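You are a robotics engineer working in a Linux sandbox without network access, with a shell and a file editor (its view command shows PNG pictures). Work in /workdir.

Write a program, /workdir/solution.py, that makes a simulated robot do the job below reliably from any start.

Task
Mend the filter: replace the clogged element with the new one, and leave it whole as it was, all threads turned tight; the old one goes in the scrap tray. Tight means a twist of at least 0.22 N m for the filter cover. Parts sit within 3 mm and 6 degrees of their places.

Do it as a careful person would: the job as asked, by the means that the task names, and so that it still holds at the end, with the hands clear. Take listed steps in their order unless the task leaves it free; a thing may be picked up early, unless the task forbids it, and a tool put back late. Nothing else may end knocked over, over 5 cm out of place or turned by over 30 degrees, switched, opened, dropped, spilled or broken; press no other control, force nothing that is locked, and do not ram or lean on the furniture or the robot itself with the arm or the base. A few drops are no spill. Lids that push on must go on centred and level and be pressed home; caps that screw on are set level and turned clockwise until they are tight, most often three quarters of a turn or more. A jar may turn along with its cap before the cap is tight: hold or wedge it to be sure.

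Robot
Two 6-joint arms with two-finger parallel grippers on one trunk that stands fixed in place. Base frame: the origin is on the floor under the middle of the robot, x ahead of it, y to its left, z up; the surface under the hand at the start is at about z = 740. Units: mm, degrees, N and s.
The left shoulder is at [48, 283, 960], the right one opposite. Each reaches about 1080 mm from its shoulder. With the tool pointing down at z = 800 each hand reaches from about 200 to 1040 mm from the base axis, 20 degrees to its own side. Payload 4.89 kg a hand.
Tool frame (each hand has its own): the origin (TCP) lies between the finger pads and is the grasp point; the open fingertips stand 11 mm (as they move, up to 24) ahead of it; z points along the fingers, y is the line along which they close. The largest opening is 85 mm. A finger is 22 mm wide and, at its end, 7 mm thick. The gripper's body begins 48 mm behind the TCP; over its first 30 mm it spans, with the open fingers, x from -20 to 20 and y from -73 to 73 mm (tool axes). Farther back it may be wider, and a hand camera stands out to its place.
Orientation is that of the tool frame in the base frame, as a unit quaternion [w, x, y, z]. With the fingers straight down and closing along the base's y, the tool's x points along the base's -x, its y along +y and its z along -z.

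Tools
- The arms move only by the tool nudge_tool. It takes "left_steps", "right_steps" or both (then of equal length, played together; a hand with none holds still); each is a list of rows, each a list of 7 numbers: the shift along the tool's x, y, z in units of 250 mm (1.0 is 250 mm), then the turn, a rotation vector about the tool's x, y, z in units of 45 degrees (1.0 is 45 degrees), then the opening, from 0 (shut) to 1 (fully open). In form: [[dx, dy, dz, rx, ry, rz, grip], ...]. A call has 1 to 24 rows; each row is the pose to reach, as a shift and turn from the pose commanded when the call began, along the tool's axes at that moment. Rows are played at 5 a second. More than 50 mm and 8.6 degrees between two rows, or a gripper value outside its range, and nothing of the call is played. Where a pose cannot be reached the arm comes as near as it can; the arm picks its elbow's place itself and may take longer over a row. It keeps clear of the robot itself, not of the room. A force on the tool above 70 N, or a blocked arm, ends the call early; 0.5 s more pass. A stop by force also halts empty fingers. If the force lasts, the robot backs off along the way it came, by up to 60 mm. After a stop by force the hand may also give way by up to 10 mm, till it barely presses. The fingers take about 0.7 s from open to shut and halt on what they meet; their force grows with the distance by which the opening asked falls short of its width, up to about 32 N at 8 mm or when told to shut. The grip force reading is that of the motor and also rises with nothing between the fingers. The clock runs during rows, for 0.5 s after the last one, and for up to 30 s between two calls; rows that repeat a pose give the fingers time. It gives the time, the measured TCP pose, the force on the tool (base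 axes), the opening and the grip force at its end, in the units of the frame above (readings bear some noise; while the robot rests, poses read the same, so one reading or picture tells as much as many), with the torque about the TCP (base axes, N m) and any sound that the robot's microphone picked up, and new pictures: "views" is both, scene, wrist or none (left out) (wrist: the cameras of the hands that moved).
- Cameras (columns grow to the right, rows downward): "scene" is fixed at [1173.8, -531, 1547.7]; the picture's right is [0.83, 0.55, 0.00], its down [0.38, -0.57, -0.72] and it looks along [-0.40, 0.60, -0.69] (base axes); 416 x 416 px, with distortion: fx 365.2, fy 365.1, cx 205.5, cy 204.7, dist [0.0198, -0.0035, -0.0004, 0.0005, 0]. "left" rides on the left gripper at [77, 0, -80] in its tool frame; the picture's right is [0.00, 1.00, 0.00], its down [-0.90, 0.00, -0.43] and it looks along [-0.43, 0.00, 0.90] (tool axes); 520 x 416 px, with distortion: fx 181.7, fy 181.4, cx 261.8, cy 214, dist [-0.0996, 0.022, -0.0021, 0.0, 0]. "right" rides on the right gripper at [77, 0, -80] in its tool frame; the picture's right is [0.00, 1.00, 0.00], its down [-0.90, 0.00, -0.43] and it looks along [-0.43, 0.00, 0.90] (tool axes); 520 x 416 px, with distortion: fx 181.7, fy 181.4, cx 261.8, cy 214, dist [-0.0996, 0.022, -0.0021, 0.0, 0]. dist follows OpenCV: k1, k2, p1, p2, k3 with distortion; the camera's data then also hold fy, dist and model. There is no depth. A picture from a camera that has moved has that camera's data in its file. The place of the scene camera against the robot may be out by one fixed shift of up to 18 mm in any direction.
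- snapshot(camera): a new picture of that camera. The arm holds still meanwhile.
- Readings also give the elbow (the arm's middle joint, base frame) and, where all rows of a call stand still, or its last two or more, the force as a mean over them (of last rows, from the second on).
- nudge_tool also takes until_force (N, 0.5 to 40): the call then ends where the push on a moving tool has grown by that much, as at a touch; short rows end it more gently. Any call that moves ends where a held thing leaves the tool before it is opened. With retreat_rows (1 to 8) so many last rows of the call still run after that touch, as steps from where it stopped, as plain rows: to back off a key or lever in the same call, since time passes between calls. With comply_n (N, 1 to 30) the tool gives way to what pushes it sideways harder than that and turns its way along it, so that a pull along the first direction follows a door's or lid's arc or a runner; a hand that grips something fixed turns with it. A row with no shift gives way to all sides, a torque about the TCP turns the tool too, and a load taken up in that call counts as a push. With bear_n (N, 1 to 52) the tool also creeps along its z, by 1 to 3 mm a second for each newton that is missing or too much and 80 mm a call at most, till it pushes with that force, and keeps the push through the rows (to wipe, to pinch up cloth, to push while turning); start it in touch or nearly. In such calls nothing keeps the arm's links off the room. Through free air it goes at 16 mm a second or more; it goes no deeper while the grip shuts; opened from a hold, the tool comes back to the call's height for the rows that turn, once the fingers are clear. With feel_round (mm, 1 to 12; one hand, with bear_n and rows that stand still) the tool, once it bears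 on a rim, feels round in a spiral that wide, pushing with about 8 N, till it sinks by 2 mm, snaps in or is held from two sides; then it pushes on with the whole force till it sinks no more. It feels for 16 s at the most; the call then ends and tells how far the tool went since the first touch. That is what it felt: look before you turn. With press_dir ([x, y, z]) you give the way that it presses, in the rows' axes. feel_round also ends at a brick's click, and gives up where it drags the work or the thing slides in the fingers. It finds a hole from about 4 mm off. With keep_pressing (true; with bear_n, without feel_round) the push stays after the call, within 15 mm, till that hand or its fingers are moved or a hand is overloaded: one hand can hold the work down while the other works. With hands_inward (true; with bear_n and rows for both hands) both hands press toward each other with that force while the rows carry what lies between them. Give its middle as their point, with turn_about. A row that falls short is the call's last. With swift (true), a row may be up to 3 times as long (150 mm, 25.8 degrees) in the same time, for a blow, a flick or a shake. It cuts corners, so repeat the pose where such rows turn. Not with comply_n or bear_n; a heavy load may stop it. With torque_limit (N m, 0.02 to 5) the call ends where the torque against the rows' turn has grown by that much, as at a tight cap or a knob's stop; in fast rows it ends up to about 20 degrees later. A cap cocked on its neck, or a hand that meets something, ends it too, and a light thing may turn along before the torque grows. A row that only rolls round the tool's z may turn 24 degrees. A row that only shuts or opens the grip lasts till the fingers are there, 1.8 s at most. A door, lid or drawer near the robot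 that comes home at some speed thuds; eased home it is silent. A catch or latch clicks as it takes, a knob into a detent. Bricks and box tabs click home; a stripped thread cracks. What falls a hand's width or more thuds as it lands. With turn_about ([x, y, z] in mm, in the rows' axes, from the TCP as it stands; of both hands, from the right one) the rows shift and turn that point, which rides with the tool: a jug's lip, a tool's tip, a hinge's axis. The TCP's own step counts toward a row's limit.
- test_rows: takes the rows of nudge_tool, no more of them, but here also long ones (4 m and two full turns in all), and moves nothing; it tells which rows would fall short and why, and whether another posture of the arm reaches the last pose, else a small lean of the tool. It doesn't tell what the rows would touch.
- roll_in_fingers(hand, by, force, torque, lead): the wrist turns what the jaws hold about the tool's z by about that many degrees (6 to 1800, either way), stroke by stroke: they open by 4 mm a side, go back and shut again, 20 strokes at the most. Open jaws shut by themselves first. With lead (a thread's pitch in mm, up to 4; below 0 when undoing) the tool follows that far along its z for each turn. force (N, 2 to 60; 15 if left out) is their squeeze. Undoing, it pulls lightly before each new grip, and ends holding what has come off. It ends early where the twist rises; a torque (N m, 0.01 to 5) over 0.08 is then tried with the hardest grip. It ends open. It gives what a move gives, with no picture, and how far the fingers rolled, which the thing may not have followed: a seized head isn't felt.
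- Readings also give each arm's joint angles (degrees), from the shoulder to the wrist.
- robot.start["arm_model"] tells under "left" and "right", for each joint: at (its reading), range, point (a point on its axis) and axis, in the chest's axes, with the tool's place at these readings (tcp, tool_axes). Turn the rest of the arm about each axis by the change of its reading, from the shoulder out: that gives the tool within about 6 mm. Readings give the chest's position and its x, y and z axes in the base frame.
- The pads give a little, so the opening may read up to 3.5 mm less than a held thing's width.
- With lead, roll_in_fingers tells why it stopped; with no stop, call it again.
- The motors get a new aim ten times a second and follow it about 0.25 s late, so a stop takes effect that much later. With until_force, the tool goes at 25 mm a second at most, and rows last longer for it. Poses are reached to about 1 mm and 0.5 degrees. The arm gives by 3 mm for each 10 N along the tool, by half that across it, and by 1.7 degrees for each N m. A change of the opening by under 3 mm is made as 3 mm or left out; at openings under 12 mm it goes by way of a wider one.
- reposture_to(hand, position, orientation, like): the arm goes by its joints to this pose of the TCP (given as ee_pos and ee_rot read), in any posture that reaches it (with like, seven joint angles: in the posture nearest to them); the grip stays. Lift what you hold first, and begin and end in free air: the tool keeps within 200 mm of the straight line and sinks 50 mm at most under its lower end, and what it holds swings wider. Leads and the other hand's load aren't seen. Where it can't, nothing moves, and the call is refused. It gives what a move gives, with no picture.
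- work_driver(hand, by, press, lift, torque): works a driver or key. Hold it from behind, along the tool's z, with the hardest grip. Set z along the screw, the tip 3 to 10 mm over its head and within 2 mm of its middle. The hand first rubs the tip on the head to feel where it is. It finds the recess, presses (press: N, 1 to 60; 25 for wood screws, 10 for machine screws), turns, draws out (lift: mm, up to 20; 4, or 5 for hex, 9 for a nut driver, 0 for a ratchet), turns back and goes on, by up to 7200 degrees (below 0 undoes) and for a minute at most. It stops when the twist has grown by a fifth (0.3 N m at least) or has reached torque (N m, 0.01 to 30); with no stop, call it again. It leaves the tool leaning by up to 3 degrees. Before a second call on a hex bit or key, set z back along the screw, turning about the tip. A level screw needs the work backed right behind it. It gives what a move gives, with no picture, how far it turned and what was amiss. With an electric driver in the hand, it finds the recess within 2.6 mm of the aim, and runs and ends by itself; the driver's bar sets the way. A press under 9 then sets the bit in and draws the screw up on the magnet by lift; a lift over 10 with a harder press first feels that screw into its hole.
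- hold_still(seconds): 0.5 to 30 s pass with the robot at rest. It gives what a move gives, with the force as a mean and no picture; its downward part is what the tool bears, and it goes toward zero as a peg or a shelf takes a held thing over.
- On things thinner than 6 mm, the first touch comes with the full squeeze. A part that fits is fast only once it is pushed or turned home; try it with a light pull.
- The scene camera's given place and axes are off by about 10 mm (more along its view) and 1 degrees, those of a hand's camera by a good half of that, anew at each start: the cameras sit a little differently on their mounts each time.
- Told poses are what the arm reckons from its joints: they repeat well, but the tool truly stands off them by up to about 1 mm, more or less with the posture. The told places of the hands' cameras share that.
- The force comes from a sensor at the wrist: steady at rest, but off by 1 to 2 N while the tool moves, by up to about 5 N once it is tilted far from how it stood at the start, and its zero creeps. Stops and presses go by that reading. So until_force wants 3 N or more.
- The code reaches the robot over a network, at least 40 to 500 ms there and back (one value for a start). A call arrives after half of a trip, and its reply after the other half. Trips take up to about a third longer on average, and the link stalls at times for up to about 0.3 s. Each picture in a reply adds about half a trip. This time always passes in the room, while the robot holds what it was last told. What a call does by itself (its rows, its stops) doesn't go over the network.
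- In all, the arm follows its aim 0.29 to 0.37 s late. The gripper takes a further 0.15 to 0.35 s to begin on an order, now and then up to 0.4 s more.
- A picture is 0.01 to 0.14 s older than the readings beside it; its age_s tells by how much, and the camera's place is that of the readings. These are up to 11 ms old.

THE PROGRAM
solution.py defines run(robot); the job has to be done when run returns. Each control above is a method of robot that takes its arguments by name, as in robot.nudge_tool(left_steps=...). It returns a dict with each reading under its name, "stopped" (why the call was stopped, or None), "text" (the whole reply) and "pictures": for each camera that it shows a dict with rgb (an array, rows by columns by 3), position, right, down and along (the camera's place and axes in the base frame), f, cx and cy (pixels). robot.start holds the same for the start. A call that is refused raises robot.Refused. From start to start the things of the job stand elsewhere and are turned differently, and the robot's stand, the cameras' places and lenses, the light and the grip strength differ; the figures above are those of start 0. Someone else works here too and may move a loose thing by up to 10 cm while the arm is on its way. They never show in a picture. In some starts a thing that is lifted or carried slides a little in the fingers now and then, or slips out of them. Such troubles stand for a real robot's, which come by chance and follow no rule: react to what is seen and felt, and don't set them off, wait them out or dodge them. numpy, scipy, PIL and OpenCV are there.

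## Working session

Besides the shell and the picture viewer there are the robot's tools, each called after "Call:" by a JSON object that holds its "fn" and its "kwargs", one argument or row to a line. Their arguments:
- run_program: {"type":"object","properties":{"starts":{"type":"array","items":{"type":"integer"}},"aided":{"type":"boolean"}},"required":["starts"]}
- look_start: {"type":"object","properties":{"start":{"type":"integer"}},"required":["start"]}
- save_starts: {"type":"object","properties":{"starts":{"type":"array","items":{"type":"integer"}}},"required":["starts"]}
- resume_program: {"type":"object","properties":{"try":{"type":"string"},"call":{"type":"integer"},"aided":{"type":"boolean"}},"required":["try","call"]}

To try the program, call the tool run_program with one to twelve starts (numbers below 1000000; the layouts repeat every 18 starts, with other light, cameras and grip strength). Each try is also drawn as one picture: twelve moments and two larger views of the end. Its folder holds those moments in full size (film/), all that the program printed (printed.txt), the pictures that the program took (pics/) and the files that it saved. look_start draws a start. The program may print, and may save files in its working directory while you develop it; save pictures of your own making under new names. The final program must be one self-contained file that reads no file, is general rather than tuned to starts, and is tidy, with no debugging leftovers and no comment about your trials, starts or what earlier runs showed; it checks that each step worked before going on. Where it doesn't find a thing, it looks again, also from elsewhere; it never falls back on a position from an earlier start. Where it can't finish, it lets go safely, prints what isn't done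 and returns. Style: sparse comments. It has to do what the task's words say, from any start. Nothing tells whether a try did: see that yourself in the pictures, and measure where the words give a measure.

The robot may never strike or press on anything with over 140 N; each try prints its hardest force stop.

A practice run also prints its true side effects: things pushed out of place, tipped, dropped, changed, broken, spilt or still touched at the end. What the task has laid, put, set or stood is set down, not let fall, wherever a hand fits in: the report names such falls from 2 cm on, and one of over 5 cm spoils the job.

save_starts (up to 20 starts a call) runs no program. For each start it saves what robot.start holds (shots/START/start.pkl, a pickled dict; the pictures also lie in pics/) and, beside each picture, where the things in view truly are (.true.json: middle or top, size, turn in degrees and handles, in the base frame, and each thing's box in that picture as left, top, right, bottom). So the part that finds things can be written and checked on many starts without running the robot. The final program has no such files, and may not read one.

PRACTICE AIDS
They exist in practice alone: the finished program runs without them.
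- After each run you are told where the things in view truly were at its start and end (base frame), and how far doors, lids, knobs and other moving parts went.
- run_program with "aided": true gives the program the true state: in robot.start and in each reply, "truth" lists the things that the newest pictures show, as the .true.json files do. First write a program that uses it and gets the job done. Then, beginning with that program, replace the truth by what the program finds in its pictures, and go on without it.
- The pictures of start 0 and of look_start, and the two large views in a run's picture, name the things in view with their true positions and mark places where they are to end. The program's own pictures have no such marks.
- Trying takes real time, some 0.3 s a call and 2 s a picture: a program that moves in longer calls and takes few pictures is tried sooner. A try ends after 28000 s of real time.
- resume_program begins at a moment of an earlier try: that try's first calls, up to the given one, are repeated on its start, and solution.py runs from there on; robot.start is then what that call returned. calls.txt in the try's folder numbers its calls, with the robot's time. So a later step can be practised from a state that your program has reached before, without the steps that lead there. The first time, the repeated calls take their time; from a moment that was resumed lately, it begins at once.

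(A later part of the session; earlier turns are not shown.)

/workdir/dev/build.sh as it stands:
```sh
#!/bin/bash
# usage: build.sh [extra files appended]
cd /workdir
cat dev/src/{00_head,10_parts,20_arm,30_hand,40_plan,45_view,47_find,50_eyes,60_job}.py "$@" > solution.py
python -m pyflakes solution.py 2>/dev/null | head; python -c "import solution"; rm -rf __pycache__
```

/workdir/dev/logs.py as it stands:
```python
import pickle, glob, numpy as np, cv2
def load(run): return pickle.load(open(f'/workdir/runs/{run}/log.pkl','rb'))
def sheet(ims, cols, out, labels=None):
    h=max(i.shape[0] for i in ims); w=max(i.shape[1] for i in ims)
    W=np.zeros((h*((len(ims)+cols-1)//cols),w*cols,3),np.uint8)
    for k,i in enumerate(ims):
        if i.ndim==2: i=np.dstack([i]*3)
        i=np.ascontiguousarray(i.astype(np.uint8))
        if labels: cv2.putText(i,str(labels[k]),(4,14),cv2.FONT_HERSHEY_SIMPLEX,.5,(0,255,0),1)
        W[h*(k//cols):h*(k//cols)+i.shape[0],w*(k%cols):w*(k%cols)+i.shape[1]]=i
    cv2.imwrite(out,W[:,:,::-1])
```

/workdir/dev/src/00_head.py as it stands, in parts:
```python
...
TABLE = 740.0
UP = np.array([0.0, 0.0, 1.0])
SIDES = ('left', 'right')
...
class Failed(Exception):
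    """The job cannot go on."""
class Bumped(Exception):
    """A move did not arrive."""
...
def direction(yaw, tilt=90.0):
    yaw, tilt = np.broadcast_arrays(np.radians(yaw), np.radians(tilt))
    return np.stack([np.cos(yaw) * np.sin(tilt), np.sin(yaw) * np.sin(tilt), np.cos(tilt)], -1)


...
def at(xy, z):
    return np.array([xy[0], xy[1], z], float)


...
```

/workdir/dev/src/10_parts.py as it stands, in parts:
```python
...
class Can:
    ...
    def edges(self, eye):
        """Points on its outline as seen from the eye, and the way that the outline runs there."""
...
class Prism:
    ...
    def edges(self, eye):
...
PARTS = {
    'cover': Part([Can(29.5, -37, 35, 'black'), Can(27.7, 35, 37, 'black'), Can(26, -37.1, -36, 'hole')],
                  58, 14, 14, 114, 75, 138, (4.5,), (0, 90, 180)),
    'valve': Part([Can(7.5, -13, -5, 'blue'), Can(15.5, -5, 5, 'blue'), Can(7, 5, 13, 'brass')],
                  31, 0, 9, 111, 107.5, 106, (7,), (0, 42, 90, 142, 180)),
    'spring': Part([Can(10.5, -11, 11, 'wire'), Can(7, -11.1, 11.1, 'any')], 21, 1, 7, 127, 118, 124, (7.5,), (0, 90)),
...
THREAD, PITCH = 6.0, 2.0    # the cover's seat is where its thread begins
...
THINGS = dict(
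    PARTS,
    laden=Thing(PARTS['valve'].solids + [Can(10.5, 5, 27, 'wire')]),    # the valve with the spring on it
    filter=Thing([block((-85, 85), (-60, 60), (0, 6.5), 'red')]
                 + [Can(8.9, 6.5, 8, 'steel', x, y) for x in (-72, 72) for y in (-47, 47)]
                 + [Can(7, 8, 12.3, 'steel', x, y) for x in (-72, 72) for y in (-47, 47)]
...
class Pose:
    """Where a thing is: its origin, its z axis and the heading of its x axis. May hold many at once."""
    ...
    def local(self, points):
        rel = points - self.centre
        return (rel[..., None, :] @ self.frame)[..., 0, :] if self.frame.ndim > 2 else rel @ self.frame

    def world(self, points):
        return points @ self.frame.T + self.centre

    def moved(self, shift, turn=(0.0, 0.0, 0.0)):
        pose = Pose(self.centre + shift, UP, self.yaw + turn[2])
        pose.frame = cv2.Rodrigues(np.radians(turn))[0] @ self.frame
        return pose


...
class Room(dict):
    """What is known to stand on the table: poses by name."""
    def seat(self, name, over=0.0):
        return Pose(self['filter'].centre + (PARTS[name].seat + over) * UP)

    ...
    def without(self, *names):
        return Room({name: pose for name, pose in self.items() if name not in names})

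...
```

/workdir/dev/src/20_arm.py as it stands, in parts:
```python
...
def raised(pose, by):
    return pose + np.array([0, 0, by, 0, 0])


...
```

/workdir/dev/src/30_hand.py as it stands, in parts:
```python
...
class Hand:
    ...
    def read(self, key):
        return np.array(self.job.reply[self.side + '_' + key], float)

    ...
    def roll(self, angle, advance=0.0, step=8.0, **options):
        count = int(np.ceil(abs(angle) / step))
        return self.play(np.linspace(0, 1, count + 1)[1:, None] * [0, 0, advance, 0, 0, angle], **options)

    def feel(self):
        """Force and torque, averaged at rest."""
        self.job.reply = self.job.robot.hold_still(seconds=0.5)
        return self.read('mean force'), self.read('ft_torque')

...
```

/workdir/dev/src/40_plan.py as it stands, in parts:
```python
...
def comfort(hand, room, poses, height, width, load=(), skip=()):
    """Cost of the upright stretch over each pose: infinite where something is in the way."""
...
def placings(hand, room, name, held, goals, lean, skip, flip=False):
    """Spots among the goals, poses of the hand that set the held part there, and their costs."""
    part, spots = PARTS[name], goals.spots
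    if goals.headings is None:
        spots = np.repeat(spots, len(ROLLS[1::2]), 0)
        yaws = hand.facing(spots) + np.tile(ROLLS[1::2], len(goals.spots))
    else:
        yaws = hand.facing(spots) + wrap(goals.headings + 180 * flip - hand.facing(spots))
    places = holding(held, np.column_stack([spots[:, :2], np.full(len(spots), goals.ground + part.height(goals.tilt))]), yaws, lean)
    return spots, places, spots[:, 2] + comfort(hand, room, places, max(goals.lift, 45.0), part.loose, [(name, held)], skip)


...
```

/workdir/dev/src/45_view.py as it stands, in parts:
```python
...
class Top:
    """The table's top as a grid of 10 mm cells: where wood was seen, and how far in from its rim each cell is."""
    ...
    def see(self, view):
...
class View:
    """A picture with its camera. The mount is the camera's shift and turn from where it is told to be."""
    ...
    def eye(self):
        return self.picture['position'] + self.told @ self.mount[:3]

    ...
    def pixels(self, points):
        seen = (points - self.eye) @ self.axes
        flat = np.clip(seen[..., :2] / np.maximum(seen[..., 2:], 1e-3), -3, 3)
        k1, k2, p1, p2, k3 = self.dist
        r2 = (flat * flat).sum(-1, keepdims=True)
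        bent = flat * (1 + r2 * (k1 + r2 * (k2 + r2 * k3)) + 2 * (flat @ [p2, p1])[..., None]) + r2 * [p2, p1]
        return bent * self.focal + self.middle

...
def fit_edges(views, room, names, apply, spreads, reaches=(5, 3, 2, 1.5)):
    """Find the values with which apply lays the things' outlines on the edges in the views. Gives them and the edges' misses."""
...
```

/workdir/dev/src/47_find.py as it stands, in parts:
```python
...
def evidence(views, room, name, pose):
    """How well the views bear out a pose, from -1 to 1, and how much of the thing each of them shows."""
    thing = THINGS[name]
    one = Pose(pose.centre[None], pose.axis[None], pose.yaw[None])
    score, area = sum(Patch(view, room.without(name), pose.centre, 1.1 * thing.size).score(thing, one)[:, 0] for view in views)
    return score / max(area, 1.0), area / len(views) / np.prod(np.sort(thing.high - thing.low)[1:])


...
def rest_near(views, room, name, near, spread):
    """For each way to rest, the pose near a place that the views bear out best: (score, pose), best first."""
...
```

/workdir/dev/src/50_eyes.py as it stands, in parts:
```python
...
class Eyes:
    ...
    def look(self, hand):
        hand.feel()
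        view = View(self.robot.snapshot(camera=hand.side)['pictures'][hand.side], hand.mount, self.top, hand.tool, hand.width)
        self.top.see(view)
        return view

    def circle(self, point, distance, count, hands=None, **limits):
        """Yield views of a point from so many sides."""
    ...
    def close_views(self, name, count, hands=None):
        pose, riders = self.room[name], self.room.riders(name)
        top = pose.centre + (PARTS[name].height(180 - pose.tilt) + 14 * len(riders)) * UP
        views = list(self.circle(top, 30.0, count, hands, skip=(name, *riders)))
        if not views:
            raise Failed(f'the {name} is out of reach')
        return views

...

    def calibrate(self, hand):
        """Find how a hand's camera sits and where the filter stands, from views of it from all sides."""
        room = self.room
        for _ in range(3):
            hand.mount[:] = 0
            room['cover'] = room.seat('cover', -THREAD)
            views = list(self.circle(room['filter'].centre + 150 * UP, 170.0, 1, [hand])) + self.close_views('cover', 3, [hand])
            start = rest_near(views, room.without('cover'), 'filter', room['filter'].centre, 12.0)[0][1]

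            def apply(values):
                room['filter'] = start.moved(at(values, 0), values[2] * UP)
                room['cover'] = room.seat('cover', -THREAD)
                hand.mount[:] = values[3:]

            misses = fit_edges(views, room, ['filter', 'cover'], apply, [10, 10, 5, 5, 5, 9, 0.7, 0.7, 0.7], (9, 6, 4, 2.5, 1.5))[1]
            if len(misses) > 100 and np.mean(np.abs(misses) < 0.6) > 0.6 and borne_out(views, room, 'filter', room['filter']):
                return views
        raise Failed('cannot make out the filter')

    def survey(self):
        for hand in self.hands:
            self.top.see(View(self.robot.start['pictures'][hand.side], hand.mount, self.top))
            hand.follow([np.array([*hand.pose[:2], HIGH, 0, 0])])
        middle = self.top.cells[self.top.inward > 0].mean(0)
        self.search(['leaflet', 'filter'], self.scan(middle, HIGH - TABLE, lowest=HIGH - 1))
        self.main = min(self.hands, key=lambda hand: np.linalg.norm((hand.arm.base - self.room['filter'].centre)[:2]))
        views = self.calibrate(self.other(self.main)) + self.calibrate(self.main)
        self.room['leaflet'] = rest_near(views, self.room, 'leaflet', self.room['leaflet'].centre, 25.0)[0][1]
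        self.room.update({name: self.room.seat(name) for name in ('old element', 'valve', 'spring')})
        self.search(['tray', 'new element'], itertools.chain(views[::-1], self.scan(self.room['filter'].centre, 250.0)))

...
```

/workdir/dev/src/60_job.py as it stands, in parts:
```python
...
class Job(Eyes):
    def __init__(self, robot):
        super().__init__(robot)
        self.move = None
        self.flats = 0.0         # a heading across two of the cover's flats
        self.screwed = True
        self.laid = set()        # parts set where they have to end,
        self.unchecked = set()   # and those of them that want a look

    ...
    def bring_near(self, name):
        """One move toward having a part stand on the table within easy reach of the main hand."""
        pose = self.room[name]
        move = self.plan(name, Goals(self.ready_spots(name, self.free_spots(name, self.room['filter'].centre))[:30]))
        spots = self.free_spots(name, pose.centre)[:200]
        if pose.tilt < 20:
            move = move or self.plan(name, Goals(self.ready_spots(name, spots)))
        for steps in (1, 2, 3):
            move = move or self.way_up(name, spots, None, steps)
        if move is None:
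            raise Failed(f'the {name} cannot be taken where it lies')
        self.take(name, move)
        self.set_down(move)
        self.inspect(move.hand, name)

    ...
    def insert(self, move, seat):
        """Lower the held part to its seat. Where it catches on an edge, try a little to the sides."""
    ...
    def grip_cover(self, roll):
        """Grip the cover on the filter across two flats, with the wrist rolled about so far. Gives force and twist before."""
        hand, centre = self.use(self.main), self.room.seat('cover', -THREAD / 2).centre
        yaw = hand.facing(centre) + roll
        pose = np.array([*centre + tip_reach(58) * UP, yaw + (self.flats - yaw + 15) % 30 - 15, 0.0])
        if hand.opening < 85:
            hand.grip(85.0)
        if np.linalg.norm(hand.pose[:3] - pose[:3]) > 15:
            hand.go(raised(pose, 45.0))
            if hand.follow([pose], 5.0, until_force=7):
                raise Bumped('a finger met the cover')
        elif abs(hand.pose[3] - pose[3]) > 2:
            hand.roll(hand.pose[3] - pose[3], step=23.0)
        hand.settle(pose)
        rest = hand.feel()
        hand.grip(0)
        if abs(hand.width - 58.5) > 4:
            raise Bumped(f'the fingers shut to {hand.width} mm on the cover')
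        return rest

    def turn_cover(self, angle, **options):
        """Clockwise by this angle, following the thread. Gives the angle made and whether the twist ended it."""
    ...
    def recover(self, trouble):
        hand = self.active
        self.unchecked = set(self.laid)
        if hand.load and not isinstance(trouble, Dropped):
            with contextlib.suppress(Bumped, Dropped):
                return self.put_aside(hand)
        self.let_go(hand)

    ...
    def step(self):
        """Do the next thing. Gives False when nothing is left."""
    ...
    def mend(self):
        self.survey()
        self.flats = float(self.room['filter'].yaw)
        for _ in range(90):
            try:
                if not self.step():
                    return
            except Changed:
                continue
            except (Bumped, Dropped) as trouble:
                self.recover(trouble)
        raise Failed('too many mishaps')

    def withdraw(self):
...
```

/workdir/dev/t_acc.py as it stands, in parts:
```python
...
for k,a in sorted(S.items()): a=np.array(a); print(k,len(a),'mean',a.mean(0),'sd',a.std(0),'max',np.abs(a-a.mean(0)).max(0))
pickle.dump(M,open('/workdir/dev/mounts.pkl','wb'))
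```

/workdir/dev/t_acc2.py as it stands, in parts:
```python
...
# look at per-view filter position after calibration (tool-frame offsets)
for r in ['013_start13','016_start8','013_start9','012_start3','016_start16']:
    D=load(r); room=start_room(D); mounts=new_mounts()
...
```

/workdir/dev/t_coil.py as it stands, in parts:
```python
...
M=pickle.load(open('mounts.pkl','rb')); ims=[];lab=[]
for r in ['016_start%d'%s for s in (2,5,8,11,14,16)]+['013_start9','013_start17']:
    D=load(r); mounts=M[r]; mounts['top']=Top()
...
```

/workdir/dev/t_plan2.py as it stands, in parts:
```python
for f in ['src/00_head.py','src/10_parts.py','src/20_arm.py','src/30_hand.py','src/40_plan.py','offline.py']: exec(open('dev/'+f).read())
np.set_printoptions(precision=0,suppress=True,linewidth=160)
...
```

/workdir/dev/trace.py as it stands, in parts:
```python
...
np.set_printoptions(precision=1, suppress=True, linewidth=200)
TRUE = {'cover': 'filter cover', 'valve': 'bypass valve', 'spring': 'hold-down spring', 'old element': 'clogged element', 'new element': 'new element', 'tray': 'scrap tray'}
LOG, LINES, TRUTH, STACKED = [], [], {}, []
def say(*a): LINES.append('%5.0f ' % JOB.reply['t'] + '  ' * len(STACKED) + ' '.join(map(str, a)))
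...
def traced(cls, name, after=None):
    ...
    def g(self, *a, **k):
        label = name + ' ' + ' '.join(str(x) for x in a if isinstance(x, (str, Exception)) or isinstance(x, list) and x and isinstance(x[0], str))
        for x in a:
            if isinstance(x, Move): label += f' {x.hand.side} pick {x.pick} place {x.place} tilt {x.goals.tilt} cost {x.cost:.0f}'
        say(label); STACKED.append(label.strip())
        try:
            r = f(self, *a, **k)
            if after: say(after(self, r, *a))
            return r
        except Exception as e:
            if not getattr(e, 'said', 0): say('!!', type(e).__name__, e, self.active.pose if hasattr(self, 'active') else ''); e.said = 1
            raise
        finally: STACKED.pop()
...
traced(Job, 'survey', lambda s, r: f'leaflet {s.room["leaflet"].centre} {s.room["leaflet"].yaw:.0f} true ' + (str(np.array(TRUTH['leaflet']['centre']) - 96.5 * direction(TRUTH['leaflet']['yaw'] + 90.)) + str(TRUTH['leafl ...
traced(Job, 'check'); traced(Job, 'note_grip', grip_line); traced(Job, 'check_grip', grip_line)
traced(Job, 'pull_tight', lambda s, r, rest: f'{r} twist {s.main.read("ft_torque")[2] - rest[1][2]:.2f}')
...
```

```bash
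cd /workdir; grep -n '!!' runs/017_start1/trace.txt | cut -c1-330 | head -30; head -130 runs/017_start1/trace.txt | cut -c1-200
```

```text
29:  196   !! Bumped stopped in row 10 (left hand): the force on the tool passed its limit at 93 N (the readings are from after the stop); the commanded pose is now the measured one [769.  -31.4 875.7 -88.7   0.7]
33:  236   !! Bumped stopped in row 10 (left hand): the force on the tool passed its limit at 83 N (the readings are from after the stop); the commanded pose is now the measured one [769.3 -30.8 876.7 -89.8   0.1]
37:  274   !! Bumped stopped in row 9 (left hand): the force on the tool passed its limit at 87 N (the readings are from after the stop); the commanded pose is now the measured one [765.5 -30.9 876.  -95.3   0.9]
41:  312   !! Bumped stopped in row 10 (left hand): the force on the tool passed its limit at 87 N (the readings are from after the stop); the commanded pose is now the measured one [766.7 -27.1 875.  -93.8   1. ]
45:  353   !! Bumped stopped in row 10 (left hand): the force on the tool passed its limit at 85 N (the readings are from after the stop); the commanded pose is now the measured one [762.8 -30.5 875.5 -94.    0.4]
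49:  399   !! Bumped the left hand fell short [ 767.9   14.9  913.8 -149.4    0.2]
53:  430   !! Bumped stopped in row 10 (left hand): the force on the tool passed its limit at 88 N (the readings are from after the stop); the commanded pose is now the measured one [767.8 -27.2 876.  -92.4   1. ]
57:  478   !! Bumped the left hand fell short [ 767.    14.7  913.1 -146.9    0. ]
61:  514   !! Bumped stopped in row 10 (left hand): the force on the tool passed its limit at 89 N (the readings are from after the stop); the commanded pose is now the measured one [765.9 -31.  875.3 -88.9   0.4]
65:  554   !! Bumped stopped in row 10 (left hand): the force on the tool passed its limit at 81 N (the readings are from after the stop); the commanded pose is now the measured one [770.6 -30.9 876.1 -88.1   0.2]
69:  591   !! Bumped stopped in row 10 (left hand): the force on the tool passed its limit at 97 N (the readings are from after the stop); the commanded pose is now the measured one [765.7 -30.6 875.5 -88.1   0.5]
73:  639   !! Bumped the left hand fell short [ 768.2   14.9  913.3 -157.6    0.2]
77:  674   !! Bumped stopped in row 11 (left hand): the force on the tool passed its limit at 86 N (the readings are from after the stop); the commanded pose is now the measured one [771.9 -29.2 875.6 -86.2   0.7]
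81:  713   !! Bumped stopped in row 11 (left hand): the force on the tool passed its limit at 89 N (the readings are from after the stop); the commanded pose is now the measured one [771.2 -20.9 874.  -86.4   0.5]
85:  754   !! Bumped stopped in row 11 (left hand): the force on the tool passed its limit at 87 N (the readings are from after the stop); the commanded pose is now the measured one [767.  -30.8 877.6 -92.7   1.1]
89:  816   !! Bumped stopped in row 11 (left hand): the force on the tool passed its limit at 93 N (the readings are from after the stop); the commanded pose is now the measured one [769.6 -31.4 876.3 -88.1   0.2]
93:  853   !! Bumped stopped in row 11 (left hand): the force on the tool passed its limit at 90 N (the readings are from after the stop); the commanded pose is now the measured one [764.1 -30.9 875.9 -92.4   0.8]
97:  893   !! Bumped stopped in row 11 (left hand): the force on the tool passed its limit at 88 N (the readings are from after the stop); the commanded pose is now the measured one [768.5 -25.2 876.  -91.9   0.9]
101:  930   !! Bumped stopped in row 12 (left hand): the force on the tool passed its limit at 88 N (the readings are from after the stop); the commanded pose is now the measured one [771.  -21.7 875.2 -86.9   0.2]
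113:  997     !! Bumped the cover is stuck [766.4  10.3 877.9 -21.    0.3]
138: 1064       !! Bumped the old element is stuck [765.5   7.6 849.6 -21.2  -0.1]
148: 1084       !! Changed  [885.6  61.1 856.7 -14.9  -0.1]
    0 survey 
    2   search ['leaflet', 'filter']
    9     look #0 right [ 774.   -19.3 1109.7 -100.1    0.2]
    9     spot leaflet: [591.2 -88.6 740. ] t0 0.64 0.45
    9     spot filter: [773.3   5.7 740. ] t0 0.77 0.96
    9   calibrate 
   14     look #1 right [ 773.3    5.7 1060.2   21.7    0.2]
   19     look #2 right [773.1   5.7 914.5 141.4  -0. ]
   24     look #3 right [773.3   5.6 915.4  21.9   0.1]
   29     look #4 right [773.2   5.7 915.3 -98.5   0. ]
   29     right mount [-9.8 -5.1 -1.3 -0.3  0.5  0.6] yaw 269.7 cover: [770.4   9.4 848. ] t0 off [ 0.4 -0.6  0. ] true t0 leaflet [591.2 -88.6 740. ] 97
   29   calibrate 
   39     look #5 left [ 772.1   10.7 1061.1  -20.1    0.1]
   44     look #6 left [770.    8.1 915.2  98.9  -0.1]
   48     look #7 left [770.7   9.  914.5 -20.1  -0.1]
   54     look #8 left [ 770.4   10.   915.2 -141.1    0. ]
   54     left mount [ 1.7  0.6  5.5 -0.2  0.2  0.1] yaw 269.4 cover: [763.8   2.1 848. ] t0 off [-6.2 -7.9  0. ] true t0 leaflet [591.2 -88.6 740. ] 97
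   54   search ['tray', 'new element']
   54     spot tray none 
   54     spot new element: [694.  164.9 780.1] t0 off [-3.   8.9  0.1] true t0 0.74 0.69
   54     examine new element
   60       look #9 left [ 694.3  164.2  850.3 -130.5   -0.2]
   66       look #10 left [693.2 165.1 850.6 -10.7  -0.1]
   71       look #11 left [693.8 165.6 849.9 109.4   0.1]
   71       new element: [697.1 155.3 771.7] t0 off [ 0.1 -0.7 -8.3] true t0
   71     spot tray: [ 751.9 -223.6  740. ] t0 off [ -8.1  16.4 -16. ] true t0 0.67 0.74
   71   leaflet [589.5 -75.8 740. ] 97 true [591.6 -77.6 873. ]98.0 tray: [ 751.9 -223.6  740. ] t0 off [ -8.1  16.4 -16. ] true t0
   71 unscrew 
  196   !! Bumped stopped in row 10 (left hand): the force on the tool passed its limit at 93 N (the readings are from after the stop); the commanded pose is now the measured one [769.  -31.4 875.7 -8
  196 recover stopped in row 10 (left hand): the force on the tool passed its limit at 93 N (the readings are from after the stop); the commanded pose is now the measured one
  196   let_go 
  200 unscrew 
  236   !! Bumped stopped in row 10 (left hand): the force on the tool passed its limit at 83 N (the readings are from after the stop); the commanded pose is now the measured one [769.3 -30.8 876.7 -8
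  236 recover stopped in row 10 (left hand): the force on the tool passed its limit at 83 N (the readings are from after the stop); the commanded pose is now the measured one
  236   let_go 
  240 unscrew 
  274   !! Bumped stopped in row 9 (left hand): the force on the tool passed its limit at 87 N (the readings are from after the stop); the commanded pose is now the measured one [765.5 -30.9 876.  -95
  274 recover stopped in row 9 (left hand): the force on the tool passed its limit at 87 N (the readings are from after the stop); the commanded pose is now the measured one
  274   let_go 
  279 unscrew 
  312   !! Bumped stopped in row 10 (left hand): the force on the tool passed its limit at 87 N (the readings are from after the stop); the commanded pose is now the measured one [766.7 -27.1 875.  -9
  312 recover stopped in row 10 (left hand): the force on the tool passed its limit at 87 N (the readings are from after the stop); the commanded pose is now the measured one
  312   let_go 
  318 unscrew 
  353   !! Bumped stopped in row 10 (left hand): the force on the tool passed its limit at 85 N (the readings are from after the stop); the commanded pose is now the measured one [762.8 -30.5 875.5 -9
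  353 recover stopped in row 10 (left hand): the force on the tool passed its limit at 85 N (the readings are from after the stop); the commanded pose is now the measured one
  353   let_go 
  357 unscrew 
  399   !! Bumped the left hand fell short [ 767.9   14.9  913.8 -149.4    0.2]
  399 recover the left hand fell short
  399   let_go 
  401 unscrew 
  430   !! Bumped stopped in row 10 (left hand): the force on the tool passed its limit at 88 N (the readings are from after the stop); the commanded pose is now the measured one [767.8 -27.2 876.  -9
  430 recover stopped in row 10 (left hand): the force on the tool passed its limit at 88 N (the readings are from after the stop); the commanded pose is now the measured one
  430   let_go 
  436 unscrew 
  478   !! Bumped the left hand fell short [ 767.    14.7  913.1 -146.9    0. ]
  478 recover the left hand fell short
  478   let_go 
  480 unscrew 
  514   !! Bumped stopped in row 10 (left hand): the force on the tool passed its limit at 89 N (the readings are from after the stop); the commanded pose is now the measured one [765.9 -31.  875.3 -8
  514 recover stopped in row 10 (left hand): the force on the tool passed its limit at 89 N (the readings are from after the stop); the commanded pose is now the measured one
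  514   let_go 
  518 unscrew 
  554   !! Bumped stopped in row 10 (left hand): the force on the tool passed its limit at 81 N (the readings are from after the stop); the commanded pose is now the measured one [770.6 -30.9 876.1 -8
  554 recover stopped in row 10 (left hand): the force on the tool passed its limit at 81 N (the readings are from after the stop); the commanded pose is now the measured one
  554   let_go 
  558 unscrew 
  591   !! Bumped stopped in row 10 (left hand): the force on the tool passed its limit at 97 N (the readings are from after the stop); the commanded pose is now the measured one [765.7 -30.6 875.5 -8
  591 recover stopped in row 10 (left hand): the force on the tool passed its limit at 97 N (the readings are from after the stop); the commanded pose is now the measured one
  591   let_go 
  595 unscrew 
  639   !! Bumped the left hand fell short [ 768.2   14.9  913.3 -157.6    0.2]
  639 recover the left hand fell short
  639   let_go 
  641 unscrew 
  674   !! Bumped stopped in row 11 (left hand): the force on the tool passed its limit at 86 N (the readings are from after the stop); the commanded pose is now the measured one [771.9 -29.2 875.6 -8
  674 recover stopped in row 11 (left hand): the force on the tool passed its limit at 86 N (the readings are from after the stop); the commanded pose is now the measured one
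  674   let_go 
  679 unscrew 
  713   !! Bumped stopped in row 11 (left hand): the force on the tool passed its limit at 89 N (the readings are from after the stop); the commanded pose is now the measured one [771.2 -20.9 874.  -8
  713 recover stopped in row 11 (left hand): the force on the tool passed its limit at 89 N (the readings are from after the stop); the commanded pose is now the measured one
  713   let_go 
  718 unscrew 
  754   !! Bumped stopped in row 11 (left hand): the force on the tool passed its limit at 87 N (the readings are from after the stop); the commanded pose is now the measured one [767.  -30.8 877.6 -9
  754 recover stopped in row 11 (left hand): the force on the tool passed its limit at 87 N (the readings are from after the stop); the commanded pose is now the measured one
  754   let_go 
  758 unscrew 
  816   !! Bumped stopped in row 11 (left hand): the force on the tool passed its limit at 93 N (the readings are from after the stop); the commanded pose is now the measured one [769.6 -31.4 876.3 -8
  816 recover stopped in row 11 (left hand): the force on the tool passed its limit at 93 N (the readings are from after the stop); the commanded pose is now the measured one
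  816   let_go 
  820 unscrew 
  853   !! Bumped stopped in row 11 (left hand): the force on the tool passed its limit at 90 N (the readings are from after the stop); the commanded pose is now the measured one [764.1 -30.9 875.9 -9
  853 recover stopped in row 11 (left hand): the force on the tool passed its limit at 90 N (the readings are from after the stop); the commanded pose is now the measured one
  853   let_go 
  857 unscrew 
  893   !! Bumped stopped in row 11 (left hand): the force on the tool passed its limit at 88 N (the readings are from after the stop); the commanded pose is now the measured one [768.5 -25.2 876.  -9
  893 recover stopped in row 11 (left hand): the force on the tool passed its limit at 88 N (the readings are from after the stop); the commanded pose is now the measured one
  893   let_go 
  897 unscrew 
  930   !! Bumped stopped in row 12 (left hand): the force on the tool passed its limit at 88 N (the readings are from after the stop); the commanded pose is now the measured one [771.  -21.7 875.2 -8
  930 recover stopped in row 12 (left hand): the force on the tool passed its limit at 88 N (the readings are from after the stop); the commanded pose is now the measured one
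  930   let_go 
  936 unscrew 
  978 bring_near cover
  978   take cover left pick [763.8   2.1 873.3 -21.3   0. ] place [643.8   2.1 796.4 -24.8   0. ] tilt 0.0 cost 90
  983     look #12 left [764.3   2.3 939.  -21.5   0.1]
  983     confirm cover
  983       cover: [763.5   2.6 854. ] t0 off [-6.5 -7.4 -0. ] true t0 q 0.66 0.89
  994     note_grip cover
  995       look #13 left [766.3  10.3 877.8 -21.4   0.5]
  995       held [-0.1  0.3 23.7] pitch -0.5 w 58.8 true [-3.4  0.8 23.8] t0
  997     !! Bumped the cover is stuck [766.4  10.3 877.9 -21.    0.3]
  997 recover the cover is stuck
  997   put_aside 
 1002     set_down  left pick [763.8   2.1 873.3 -21.3   0. ] place [853.8 152.1 796.4  -9.4   0. ] tilt 0.0 cost 90
 1012 bring_near valve
 1012   take valve left pick [763.8   2.1 871.1 -51.3   0. ] place [643.8   2.1 773.1 -54.8   0. ] tilt 0.0 cost 78
 1018     look #14 left [763.9   1.6 915.1 -51.3   0.2]
 1018     confirm valve
 1018       valve: [761.5   5.8 851. ] t0 off [-8.5 -3.2  0. ] true t0 q 0.95 0.37 rider 0.39
 1028     note_grip valve
 1029       look #15 left [764.2   8.  872.8 -50.9   0.1]
 1029       held [ 0.   0.2 21.7] pitch -0.1 w 32.0 true [-1.9  0.5 20.8] t4
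 1032   set_down  left pick [763.8   2.1 871.1 -51.3   0. ] place [643.8   2.1 773.1 -54.8   0. ] tilt 0.0 cost 78
 1041   look #16 left [643.7   1.7 818.3 -55.   -0.2]
 1041   confirm valve
 1041     valve: [637.   -2.1 753. ] t0 off [-8.  -3.1  0. ] true t0 q 0.95 0.38 rider 0.49
 1041 scrap old element
 1041   bring_near old element
```

```bash
cd /workdir/dev && cat > vis.py <<'E'
import sys; sys.path.insert(0,'/workdir/dev')
from logs import *
np.set_printoptions(precision=2, suppress=True, linewidth=170)
src=''.join(open(f'/workdir/dev/src/{f}.py').read() for f in '00_head 10_parts 20_arm 30_hand 40_plan 45_view 47_find 50_eyes 60_job'.split())
exec(compile(src,'src','exec'))
TR={'cover': 'filter cover', 'valve': 'bypass valve', 'spring': 'hold-down spring', 'old element': 'clogged element', 'new element': 'new element'}
RUNS=['012_start0','013_start1','016_start2','012_start3','013_start4','016_start5','013_start6','012_start7','016_start8','013_start9','013_start10','016_start11','013_start13','016_start14','013_start15','016_start16','013_start17']
def start_room(D):
    T={}
    for e in D['log'][:9][::-1]: T.update(e['truth'])
    T.update({t['name']:t for t in D['start']['truth']})
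    r=Room(); r['filter']=Pose(at(T['filter cover']['centre'],TABLE),UP,90.)
    t=T['scrap tray']; r['tray']=Pose(at(t.get('centre',t.get('top')),TABLE),UP,t['yaw'])
    t=T['leaflet']; r['leaflet']=Pose(at(np.array(t['centre'])-96.5*direction(t['yaw']+90.),TABLE),UP,t['yaw'])
    r['new element']=Pose(T['new element']['centre']); r['cover']=r.seat('cover',-THREAD)
    return r
def view_of(e,mounts):
    c=e['cam']
    if c=='scene': return View(e['pic'],mounts[c],mounts['top'])
    R=Rotation.from_quat(np.roll(e['reply'][c+'_ee_rot'],-1)).as_matrix()
    tool=Pose(e['reply'][c+'_ee_pos']); tool.frame=R
    return View(e['pic'],mounts[c],mounts['top'],tool,e['reply'][c+'_width'])
def new_mounts(): return dict({c:np.zeros(6) for c in('left','right','scene')},top=Top())
def room_of(e):
    R=Room()
    for n,(c,f,y) in e['room'].items(): R[n]=Pose(c,UP,y); R[n].frame=f
    return R
def replay(D,upto):
    """top and mounts as they were at log entry upto"""
    m=new_mounts()
    for c in('left','right'): m['top'].see(View(D['start']['pictures'][c],m[c],m['top']))
    for e in D['log'][:upto+1]: m[e['cam']][:]=e['mount']; m['top'].see(view_of(e,m))
    return m
def crop(v,centre,size,poses=(),px=240):
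    u=v.pixels(np.array(centre,float)); k=size*v.focal[0]/np.linalg.norm(centre-v.eye); sc=px/2/k
    im=cv2.warpAffine(v.picture['rgb'],np.array([[1/sc,0,u[0]-k],[0,1/sc,u[1]-k]]),(px,px),flags=cv2.INTER_CUBIC|cv2.WARP_INVERSE_MAP)
    for n,p in poses:
        for so in THINGS[n].sharp:
            for q in (v.pixels(p.world(so.edges(p.local(v.eye))[0]))-u+k)*sc:
                if np.abs(q).max()<1e4: cv2.circle(im,(int(q[0]),int(q[1])),0,(255,0,255) if so.look in('hole','brass') else (0,255,0),-1)
    return im
E
python - <<'E'
def sub(path, old, new):
    s=open(path).read()
    assert old in s, (path, old)
    open(path,'w').write(s.replace(old,new,1))
p='/workdir/dev/src/47_find.py'
open(p,'a').write('''

def align(views, room, mount):
    """Fit the mount of one camera and the pose of the closed filter to views from all sides. Gives the share of edges that agree."""
    mount[:] = 0
    apparent = [rest_near([view], room.without('cover'), 'filter', room['filter'].centre, 14.0)[0][1] for view in views]
    rows, sides = [np.eye(5)[2:] * 0.3], [np.zeros(3)]
    for view, pose in zip(views, apparent):
        ray = pose.centre - view.eye
        rows.append(np.hstack([np.eye(2), np.outer(ray[:2] / ray[2], view.told[2]) - view.told[:2]]))
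        sides.append(pose.centre[:2])
    first = np.linalg.lstsq(np.vstack(rows), np.concatenate(sides), rcond=None)[0]
    yaw = np.degrees(np.angle(sum(np.exp(2j * np.radians(pose.yaw)) for pose in apparent))) / 2

    def apply(values):
        room['filter'] = Pose(at(first[:2] + values[:2], TABLE), UP, yaw + values[2])
        room['cover'] = room.seat('cover', -THREAD)
        mount[:] = values[3:] + [*first[2:], 0, 0, 0]

    misses = fit_edges(views, room, ['filter', 'cover'], apply, [10, 10, 5, 8, 8, 12, 0.7, 0.7, 0.7], (8, 6, 4, 2.5, 1.5))[1]
    room['filter'] = max((room['filter'].moved(0, turn * UP) for turn in (0, 180)), key=lambda pose: evidence(views, room, 'filter', pose)[0])
    return np.sum(np.abs(misses) < 0.6) / max(len(misses), 100), min(evidence([view], room, 'filter', room['filter'])[0] for view in views)
''')
E
cat > t_cal.py <<'E'
from vis import *
import time
rng=np.random.default_rng(0)
for r in ['017_start0','017_start1']+RUNS:
    D=load(r); T=start_room(D); line=r
    for side in SIDES:
        m=new_mounts(); L=[e for e in D['log'] if e['cam']==side and e['tag'] in('over','calib','survey/calibrate')]
        views=[view_of(e,m) for e in L]
        for v in views: m['top'].see(v)
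        room=Room(leaflet=T['leaflet'],filter=T['filter'].moved(12*direction(rng.uniform(0,360)))); t=time.time()
        q=align(views,room,m[side]); ev=[evidence(views,room,'filter',room['filter'].moved(0,k*UP))[0] for k in(0,180)]
        line+=f' | {(room["filter"].centre-T["filter"].centre)[:2].round(1)} {room["filter"].yaw%360:.1f} {m[side].round(1)} {np.round(q,2)} {ev[0]-ev[1]:.2f}'
    print(line)
E
python t_cal.py
```

```text
017_start0 | [-0.7  1.3] 90.4 [-0.6  3.7  6.1 -0.2  0.4 -0. ] [0.82 0.87] 0.04 | [-0.7  1.6] 89.9 [-2.   5.  -4.3  0.2  0.2 -0.4] [0.84 0.86] 0.03
017_start1 | [-0.5 -0.4] 89.4 [10.4  3.7  6.3 -0.1  0.3  0.1] [0.8  0.88] 0.05 | [ 0.4 -0.6] 90.0 [-10.2  -5.1  -1.3  -0.3   0.6   0.3] [0.83 0.88] 0.05
012_start0 | [-0.8  1.3] 90.0 [ 0.   3.6  6.  -0.2  0.2  0.3] [0.81 0.89] 0.06 | [-0.3  1.8] 89.9 [-1.3  5.2 -4.6  0.3  0.1 -0.4] [0.87 0.85] 0.04
013_start1 | [-0.2 -0.4] 90.0 [ 9.4  4.5  6.3  0.2  0.6 -0.4] [0.84 0.89] 0.06 | [ 0.4 -0.7] 90.0 [-9.7 -4.6 -1.5 -0.3  0.5  0.2] [0.87 0.88] 0.05
016_start2 | [-0.1  0.1] 90.1 [  3.4  -2.1 -12.   -0.5   0.4  -0.2] [0.83 0.89] 0.05 | [-1.3  0.3] 90.0 [ 1.8  3.5 -4.3  0.2  0.   0.2] [0.83 0.83] 0.04
012_start3 | [0.1 0.7] 90.2 [-4.6 -4.9  1.1  0.1  0.5 -0.1] [0.86 0.89] 0.04 | [0.5 0.6] 89.8 [-0.4 -4.   4.   0.  -0.5 -0.4] [0.89 0.89] 0.04
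013_start4 | [-0.4  0.6] 90.4 [  1.2   3.  -11.2   0.3  -0.6   0.2] [0.84 0.88] 0.05 | [0.1 0.6] 89.8 [-4.2 -3.3 -4.7  0.2  0.5  0.2] [0.86 0.84] 0.06
016_start5 | [ 1.  -0.2] 90.1 [-0.5  0.8 -2.1 -0.   0.2 -0.4] [0.83 0.9 ] 0.05 | [ 0.4 -0.7] 90.1 [-3.4  0.4 -8.7  0.1  0.3  0.2] [0.82 0.83] 0.04
013_start6 | [-0.7 -0.4] 90.2 [ 1.  -1.1  5.5  0.1  0.2  0.4] [0.81 0.88] 0.05 | [-0.3  0.7] 89.8 [ -1.6  -2.5 -15.5  -0.2   0.6  -0.5] [0.89 0.85] 0.05
012_start7 | [1.7 0.7] 90.3 [ 3.4  0.6 -3.9 -0.2  0.4 -0.5] [0.84 0.89] 0.06 | [ 0.5 -0.6] 89.9 [  2.7  -2.4 -13.1  -0.5   0.1   0.4] [0.83 0.87] 0.04
016_start8 | [ 0.3 -0.8] 89.9 [ 2.1 -3.3 -0.7  0.5  0.1 -0.3] [0.86 0.88] 0.05 | [-0.3  0.2] 90.3 [-3.2  3.1 -8.4  0.3 -0.1 -0.2] [0.84 0.87] 0.06
013_start9 | [0.4 0.4] 90.1 [-0.3 -6.   4.3  0.3  0.5  0.2] [0.8 0.9] 0.06 | [-0.1  0.2] 90.0 [-2.3 -6.   1.   0.   0.6  0.3] [0.88 0.89] 0.06
013_start10 | [ 0.6 -0.3] 90.2 [-1.1 -1.  -3.5  0.3  0.2 -0.1] [0.85 0.9 ] 0.04 | [ 0.1 -0.6] 89.8 [-1.4 -7.1 -8.9 -0.1 -0.1  0.2] [0.89 0.89] 0.04
016_start11 | [0.5 0.1] 90.2 [-3.7 -3.6  0.2 -0.  -0.  -0. ] [0.85 0.89] 0.04 | [ 0.2 -0.7] 89.9 [ 1.8 -4.7 -9.   0.1  0.1  0.3] [0.86 0.88] 0.05
013_start13 | [-0.2 -0.1] 90.2 [ 2.5 -1.1  6.1  0.6 -0.5 -0.1] [0.87 0.92] 0.06 | [0.  0.4] 89.8 [ 0.6  3.4 -6.6 -0.3 -0.1  0.2] [0.88 0.89] 0.04
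016_start14 | [0.7 0.4] 90.4 [-0.1  4.4  0.6 -0.3  0.8 -0.2] [0.83 0.9 ] 0.05 | [ 0.4 -0.6] 90.0 [ 3.9 -4.7  4.9 -0.1 -0.5  0.4] [0.86 0.86] 0.03
013_start15 | [0.2 0.7] 90.0 [-1.7  0.9  0.9  0.5  0.1 -0.3] [0.85 0.9 ] 0.06 | [-0.4  0.3] 89.9 [-3.2  3.4 -0.2 -0.   0.3 -0.1] [0.85 0.9 ] 0.06
016_start16 | [0.9 0.7] 90.3 [  3.    6.8 -14.5   0.2   0.2  -0. ] [0.86 0.91] 0.05 | [0.  0.3] 90.0 [ 0.7 -1.5 -0.3 -0.4 -0.2  0.7] [0.84 0.88] 0.05
013_start17 | [ 0.5 -0.3] 90.2 [-0.8 -3.4 -7.7 -0.2  0.7 -0. ] [0.88 0.88] 0.04 | [ 1.7 -1.1] 89.6 [-0.2 -0.6 -6.1 -0.1  0.1  0.3] [0.84 0.86] 0.03
```

```bash
cd /workdir/dev && cat > ed.py <<'E'
def sub(path, old, new):
    path='/workdir/dev/'+path
    s=open(path).read()
    assert s.count(old)==1, (path, s.count(old), old)
    open(path,'w').write(s.replace(old,new,1))
def between(path, a, b, new):
    path='/workdir/dev/'+path
    s=open(path).read(); i=s.index(a); j=s.index(b,i) if b else len(s)
    open(path,'w').write(s[:i]+new+s[j:])
E
python - <<'E'
from ed import *
sub('src/47_find.py','''    """Fit the mount of one camera and the pose of the closed filter to views from all sides. Gives the share of edges that agree."""''',
 '''    """Fit the mount of one camera and the pose of the closed filter to views from all sides. Tells whether they all agree."""''')
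sub('src/47_find.py','''    return np.sum(np.abs(misses) < 0.6) / max(len(misses), 100), min(evidence([view], room, 'filter', room['filter'])[0] for view in views)
''','''    agreed = np.sum(np.abs(misses) < 0.6) / max(len(misses), 100)
    return len(views) > 2 and agreed > 0.65 and min(evidence([view], room, 'filter', room['filter'])[0] for view in views) > 0.7
''')
between('src/50_eyes.py','    def calibrate(','    def survey(','''    def calibrate(self, hand):
        """Find how a hand's camera sits, and just where the filter stands."""
        self.room['cover'] = self.room.seat('cover', -THREAD)
        for sides in (3, 4, 5):
            views = list(self.circle(self.room['filter'].centre + 150 * UP, 170.0, 1, [hand])) + self.close_views('cover', sides, [hand])
            if align(views, self.room, hand.mount):
                return views
        raise Failed('cannot make out the filter')

''')
sub('src/40_plan.py',"comfort(hand, room, places, max(goals.lift, 45.0), part.loose","comfort(hand, room, raised(places, 1.5), max(goals.lift, 45.0), part.loose")
sub('src/60_job.py',"""            raise Bumped(f'the fingers shut to {hand.width} mm on the cover')
        return rest""","""            raise Bumped(f'the fingers shut to {hand.width} mm on the cover')
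        if np.hypot(*(hand.feel()[0] - rest[0])[:2]) > 25:
            raise Bumped('the cover is not midway between the fingers')
        return rest""")
sub('src/60_job.py',"""        for _ in range(90):
            try:
                if not self.step():
                    return
            except Changed:
                continue
            except (Bumped, Dropped) as trouble:
                self.recover(trouble)
        raise Failed('too many mishaps')
""","""        bumps = 0
        for _ in range(80):
            try:
                if not self.step():
                    return
            except Changed:
                continue
            except (Bumped, Dropped) as trouble:
                bumps += isinstance(trouble, Bumped)
                if bumps > 8:
                    raise
                self.recover(trouble)
        raise Failed('too many mishaps')
""")
sub('src/60_job.py',"""        if move is None:
            raise Failed(f'the {name} cannot be taken where it lies')
""","""        self.shifts[name] += 1
        if move is None or self.shifts[name] > 12:
            raise Failed(f'the {name} cannot be brought where it has to go')
""")
sub('src/60_job.py',"        self.move = None\n","        self.move = None\n        self.shifts = dict.fromkeys(PARTS, 0)\n")
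sub('trace.py',"traced(Job, 'check');","traced(Job, 'grip_cover', lambda s, r, *a: f'w {s.main.width} force {s.main.read(\"mean force\") - r[0]} at {s.main.pose}'); traced(Job, 'turn_cover', lambda s, r, *a: f'{r[0]:.0f} {r[1]} f {s.main.read(\"wrist_force\")} T {s.main.read(\"ft_torque\")[2]:.2f}'); traced(Job, 'check');")
sub('trace.py',"        say(label); STACKED","        if not (after and name in QUIET): say(label)\n        STACKED")
sub('trace.py',"if after: say(after(self, r, *a))","if after: say((label + ': ') * (name in QUIET) + after(self, r, *a))")
sub('trace.py',"LOG, LINES,","QUIET = ('grip_cover', 'turn_cover', 'sink', 'confirm', 'note_grip', 'check_grip')\nLOG, LINES,")
E
./build.sh dev/trace.py
```

```text
(no output)
```

Call:
{"fn": "run_program", "kwargs": {
  "starts": [0,1,3,4],
  "aided": true
}}

```text
start 0: the program ran to its end; ended at 589 s after 352 calls; force stops 0; side effects: none; picture: runs/018_start0/film.png
truly, at the start (base frame, mm): new element middle [900.0, 211.0, 780.0], turned 64.0 degrees; filter cover middle [870.0, 60.0, 848.0], turned 90.0 degrees; scrap tray top [860.0, -190.0, 744.0], turned 92.0 degrees; leaflet middle [639.0, 26.0, 873.0], turned 87.0 degrees; wipes carton middle [530.0, 530.0, 795.0], turned 84.0 degrees
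truly, at the end (base frame, mm): filter cover middle [870.0, 60.0, 848.0], turned 6.0 degrees; clogged element middle [856.0, -189.0, 784.0], turned 90.0 degrees; scrap tray top [860.0, -190.0, 744.0], turned 92.0 degrees; wipes carton middle [530.0, 530.0, 795.0], turned 84.0 degrees
pics 38 cpu 17 []

start 1: the program ran to its end; ended at 576 s after 350 calls; force stops 0; side effects: none; picture: runs/018_start1/film.png
truly, at the start (base frame, mm): new element middle [697.0, 156.0, 780.0], turned 52.0 degrees; filter cover middle [770.0, 10.0, 848.0], turned 90.0 degrees; scrap tray top [760.0, -240.0, 744.0], turned 92.0 degrees; leaflet middle [496.0, -91.0, 873.0], turned 98.0 degrees; scrap tray middle [760.0, -240.0, 756.0], turned 92.0 degrees; wipes carton middle [430.0, 480.0, 795.0], turned 84.0 degrees
truly, at the end (base frame, mm): filter cover middle [770.0, 10.0, 848.0], turned 4.0 degrees; clogged element middle [760.0, -240.0, 784.0], turned 89.0 degrees; scrap tray top [760.0, -240.0, 744.0], turned 92.0 degrees; wipes carton middle [430.0, 480.0, 795.0], turned 84.0 degrees
pics 38 cpu 19 []

start 3: the program ran to its end; ended at 862 s after 439 calls; force stops 0; side effects: none; picture: runs/018_start3/film.png
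truly, at the start (base frame, mm): new element middle [1000.0, 140.0, 780.0], turned -19.0 degrees; filter cover middle [870.0, 60.0, 848.0], turned 90.0 degrees; scrap tray top [860.0, -190.0, 744.0], turned 92.0 degrees; leaflet middle [622.0, 156.0, 873.0], turned 104.0 degrees; wipes carton middle [530.0, 530.0, 795.0], turned 84.0 degrees; scrap tray middle [860.0, -190.0, 756.0], turned 92.0 degrees
truly, at the end (base frame, mm): filter cover middle [870.0, 60.0, 848.0], turned 6.0 degrees; clogged element middle [856.0, -190.0, 784.0], turned 90.0 degrees; scrap tray top [860.0, -190.0, 744.0], turned 92.0 degrees; wipes carton middle [530.0, 530.0, 795.0], turned 84.0 degrees
pics 45 cpu 21 []

start 4: the program ran to its end; ended at 752 s after 368 calls; force stops 0; side effects: none; picture: runs/018_start4/film.png
truly, at the start (base frame, mm): new element middle [933.0, 159.0, 780.0], turned 162.0 degrees; filter cover middle [770.0, 60.0, 848.0], turned 90.0 degrees; scrap tray top [760.0, -190.0, 744.0], turned 92.0 degrees; leaflet middle [532.0, 41.0, 873.0], turned 85.0 degrees; scrap tray middle [760.0, -190.0, 756.0], turned 92.0 degrees; wipes carton middle [430.0, 530.0, 795.0], turned 84.0 degrees
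truly, at the end (base frame, mm): filter cover middle [770.0, 60.0, 848.0], turned 92.0 degrees; clogged element middle [756.0, -189.0, 784.0], turned 89.0 degrees; scrap tray top [760.0, -190.0, 744.0], turned 92.0 degrees
pics 41 cpu 20 []
```

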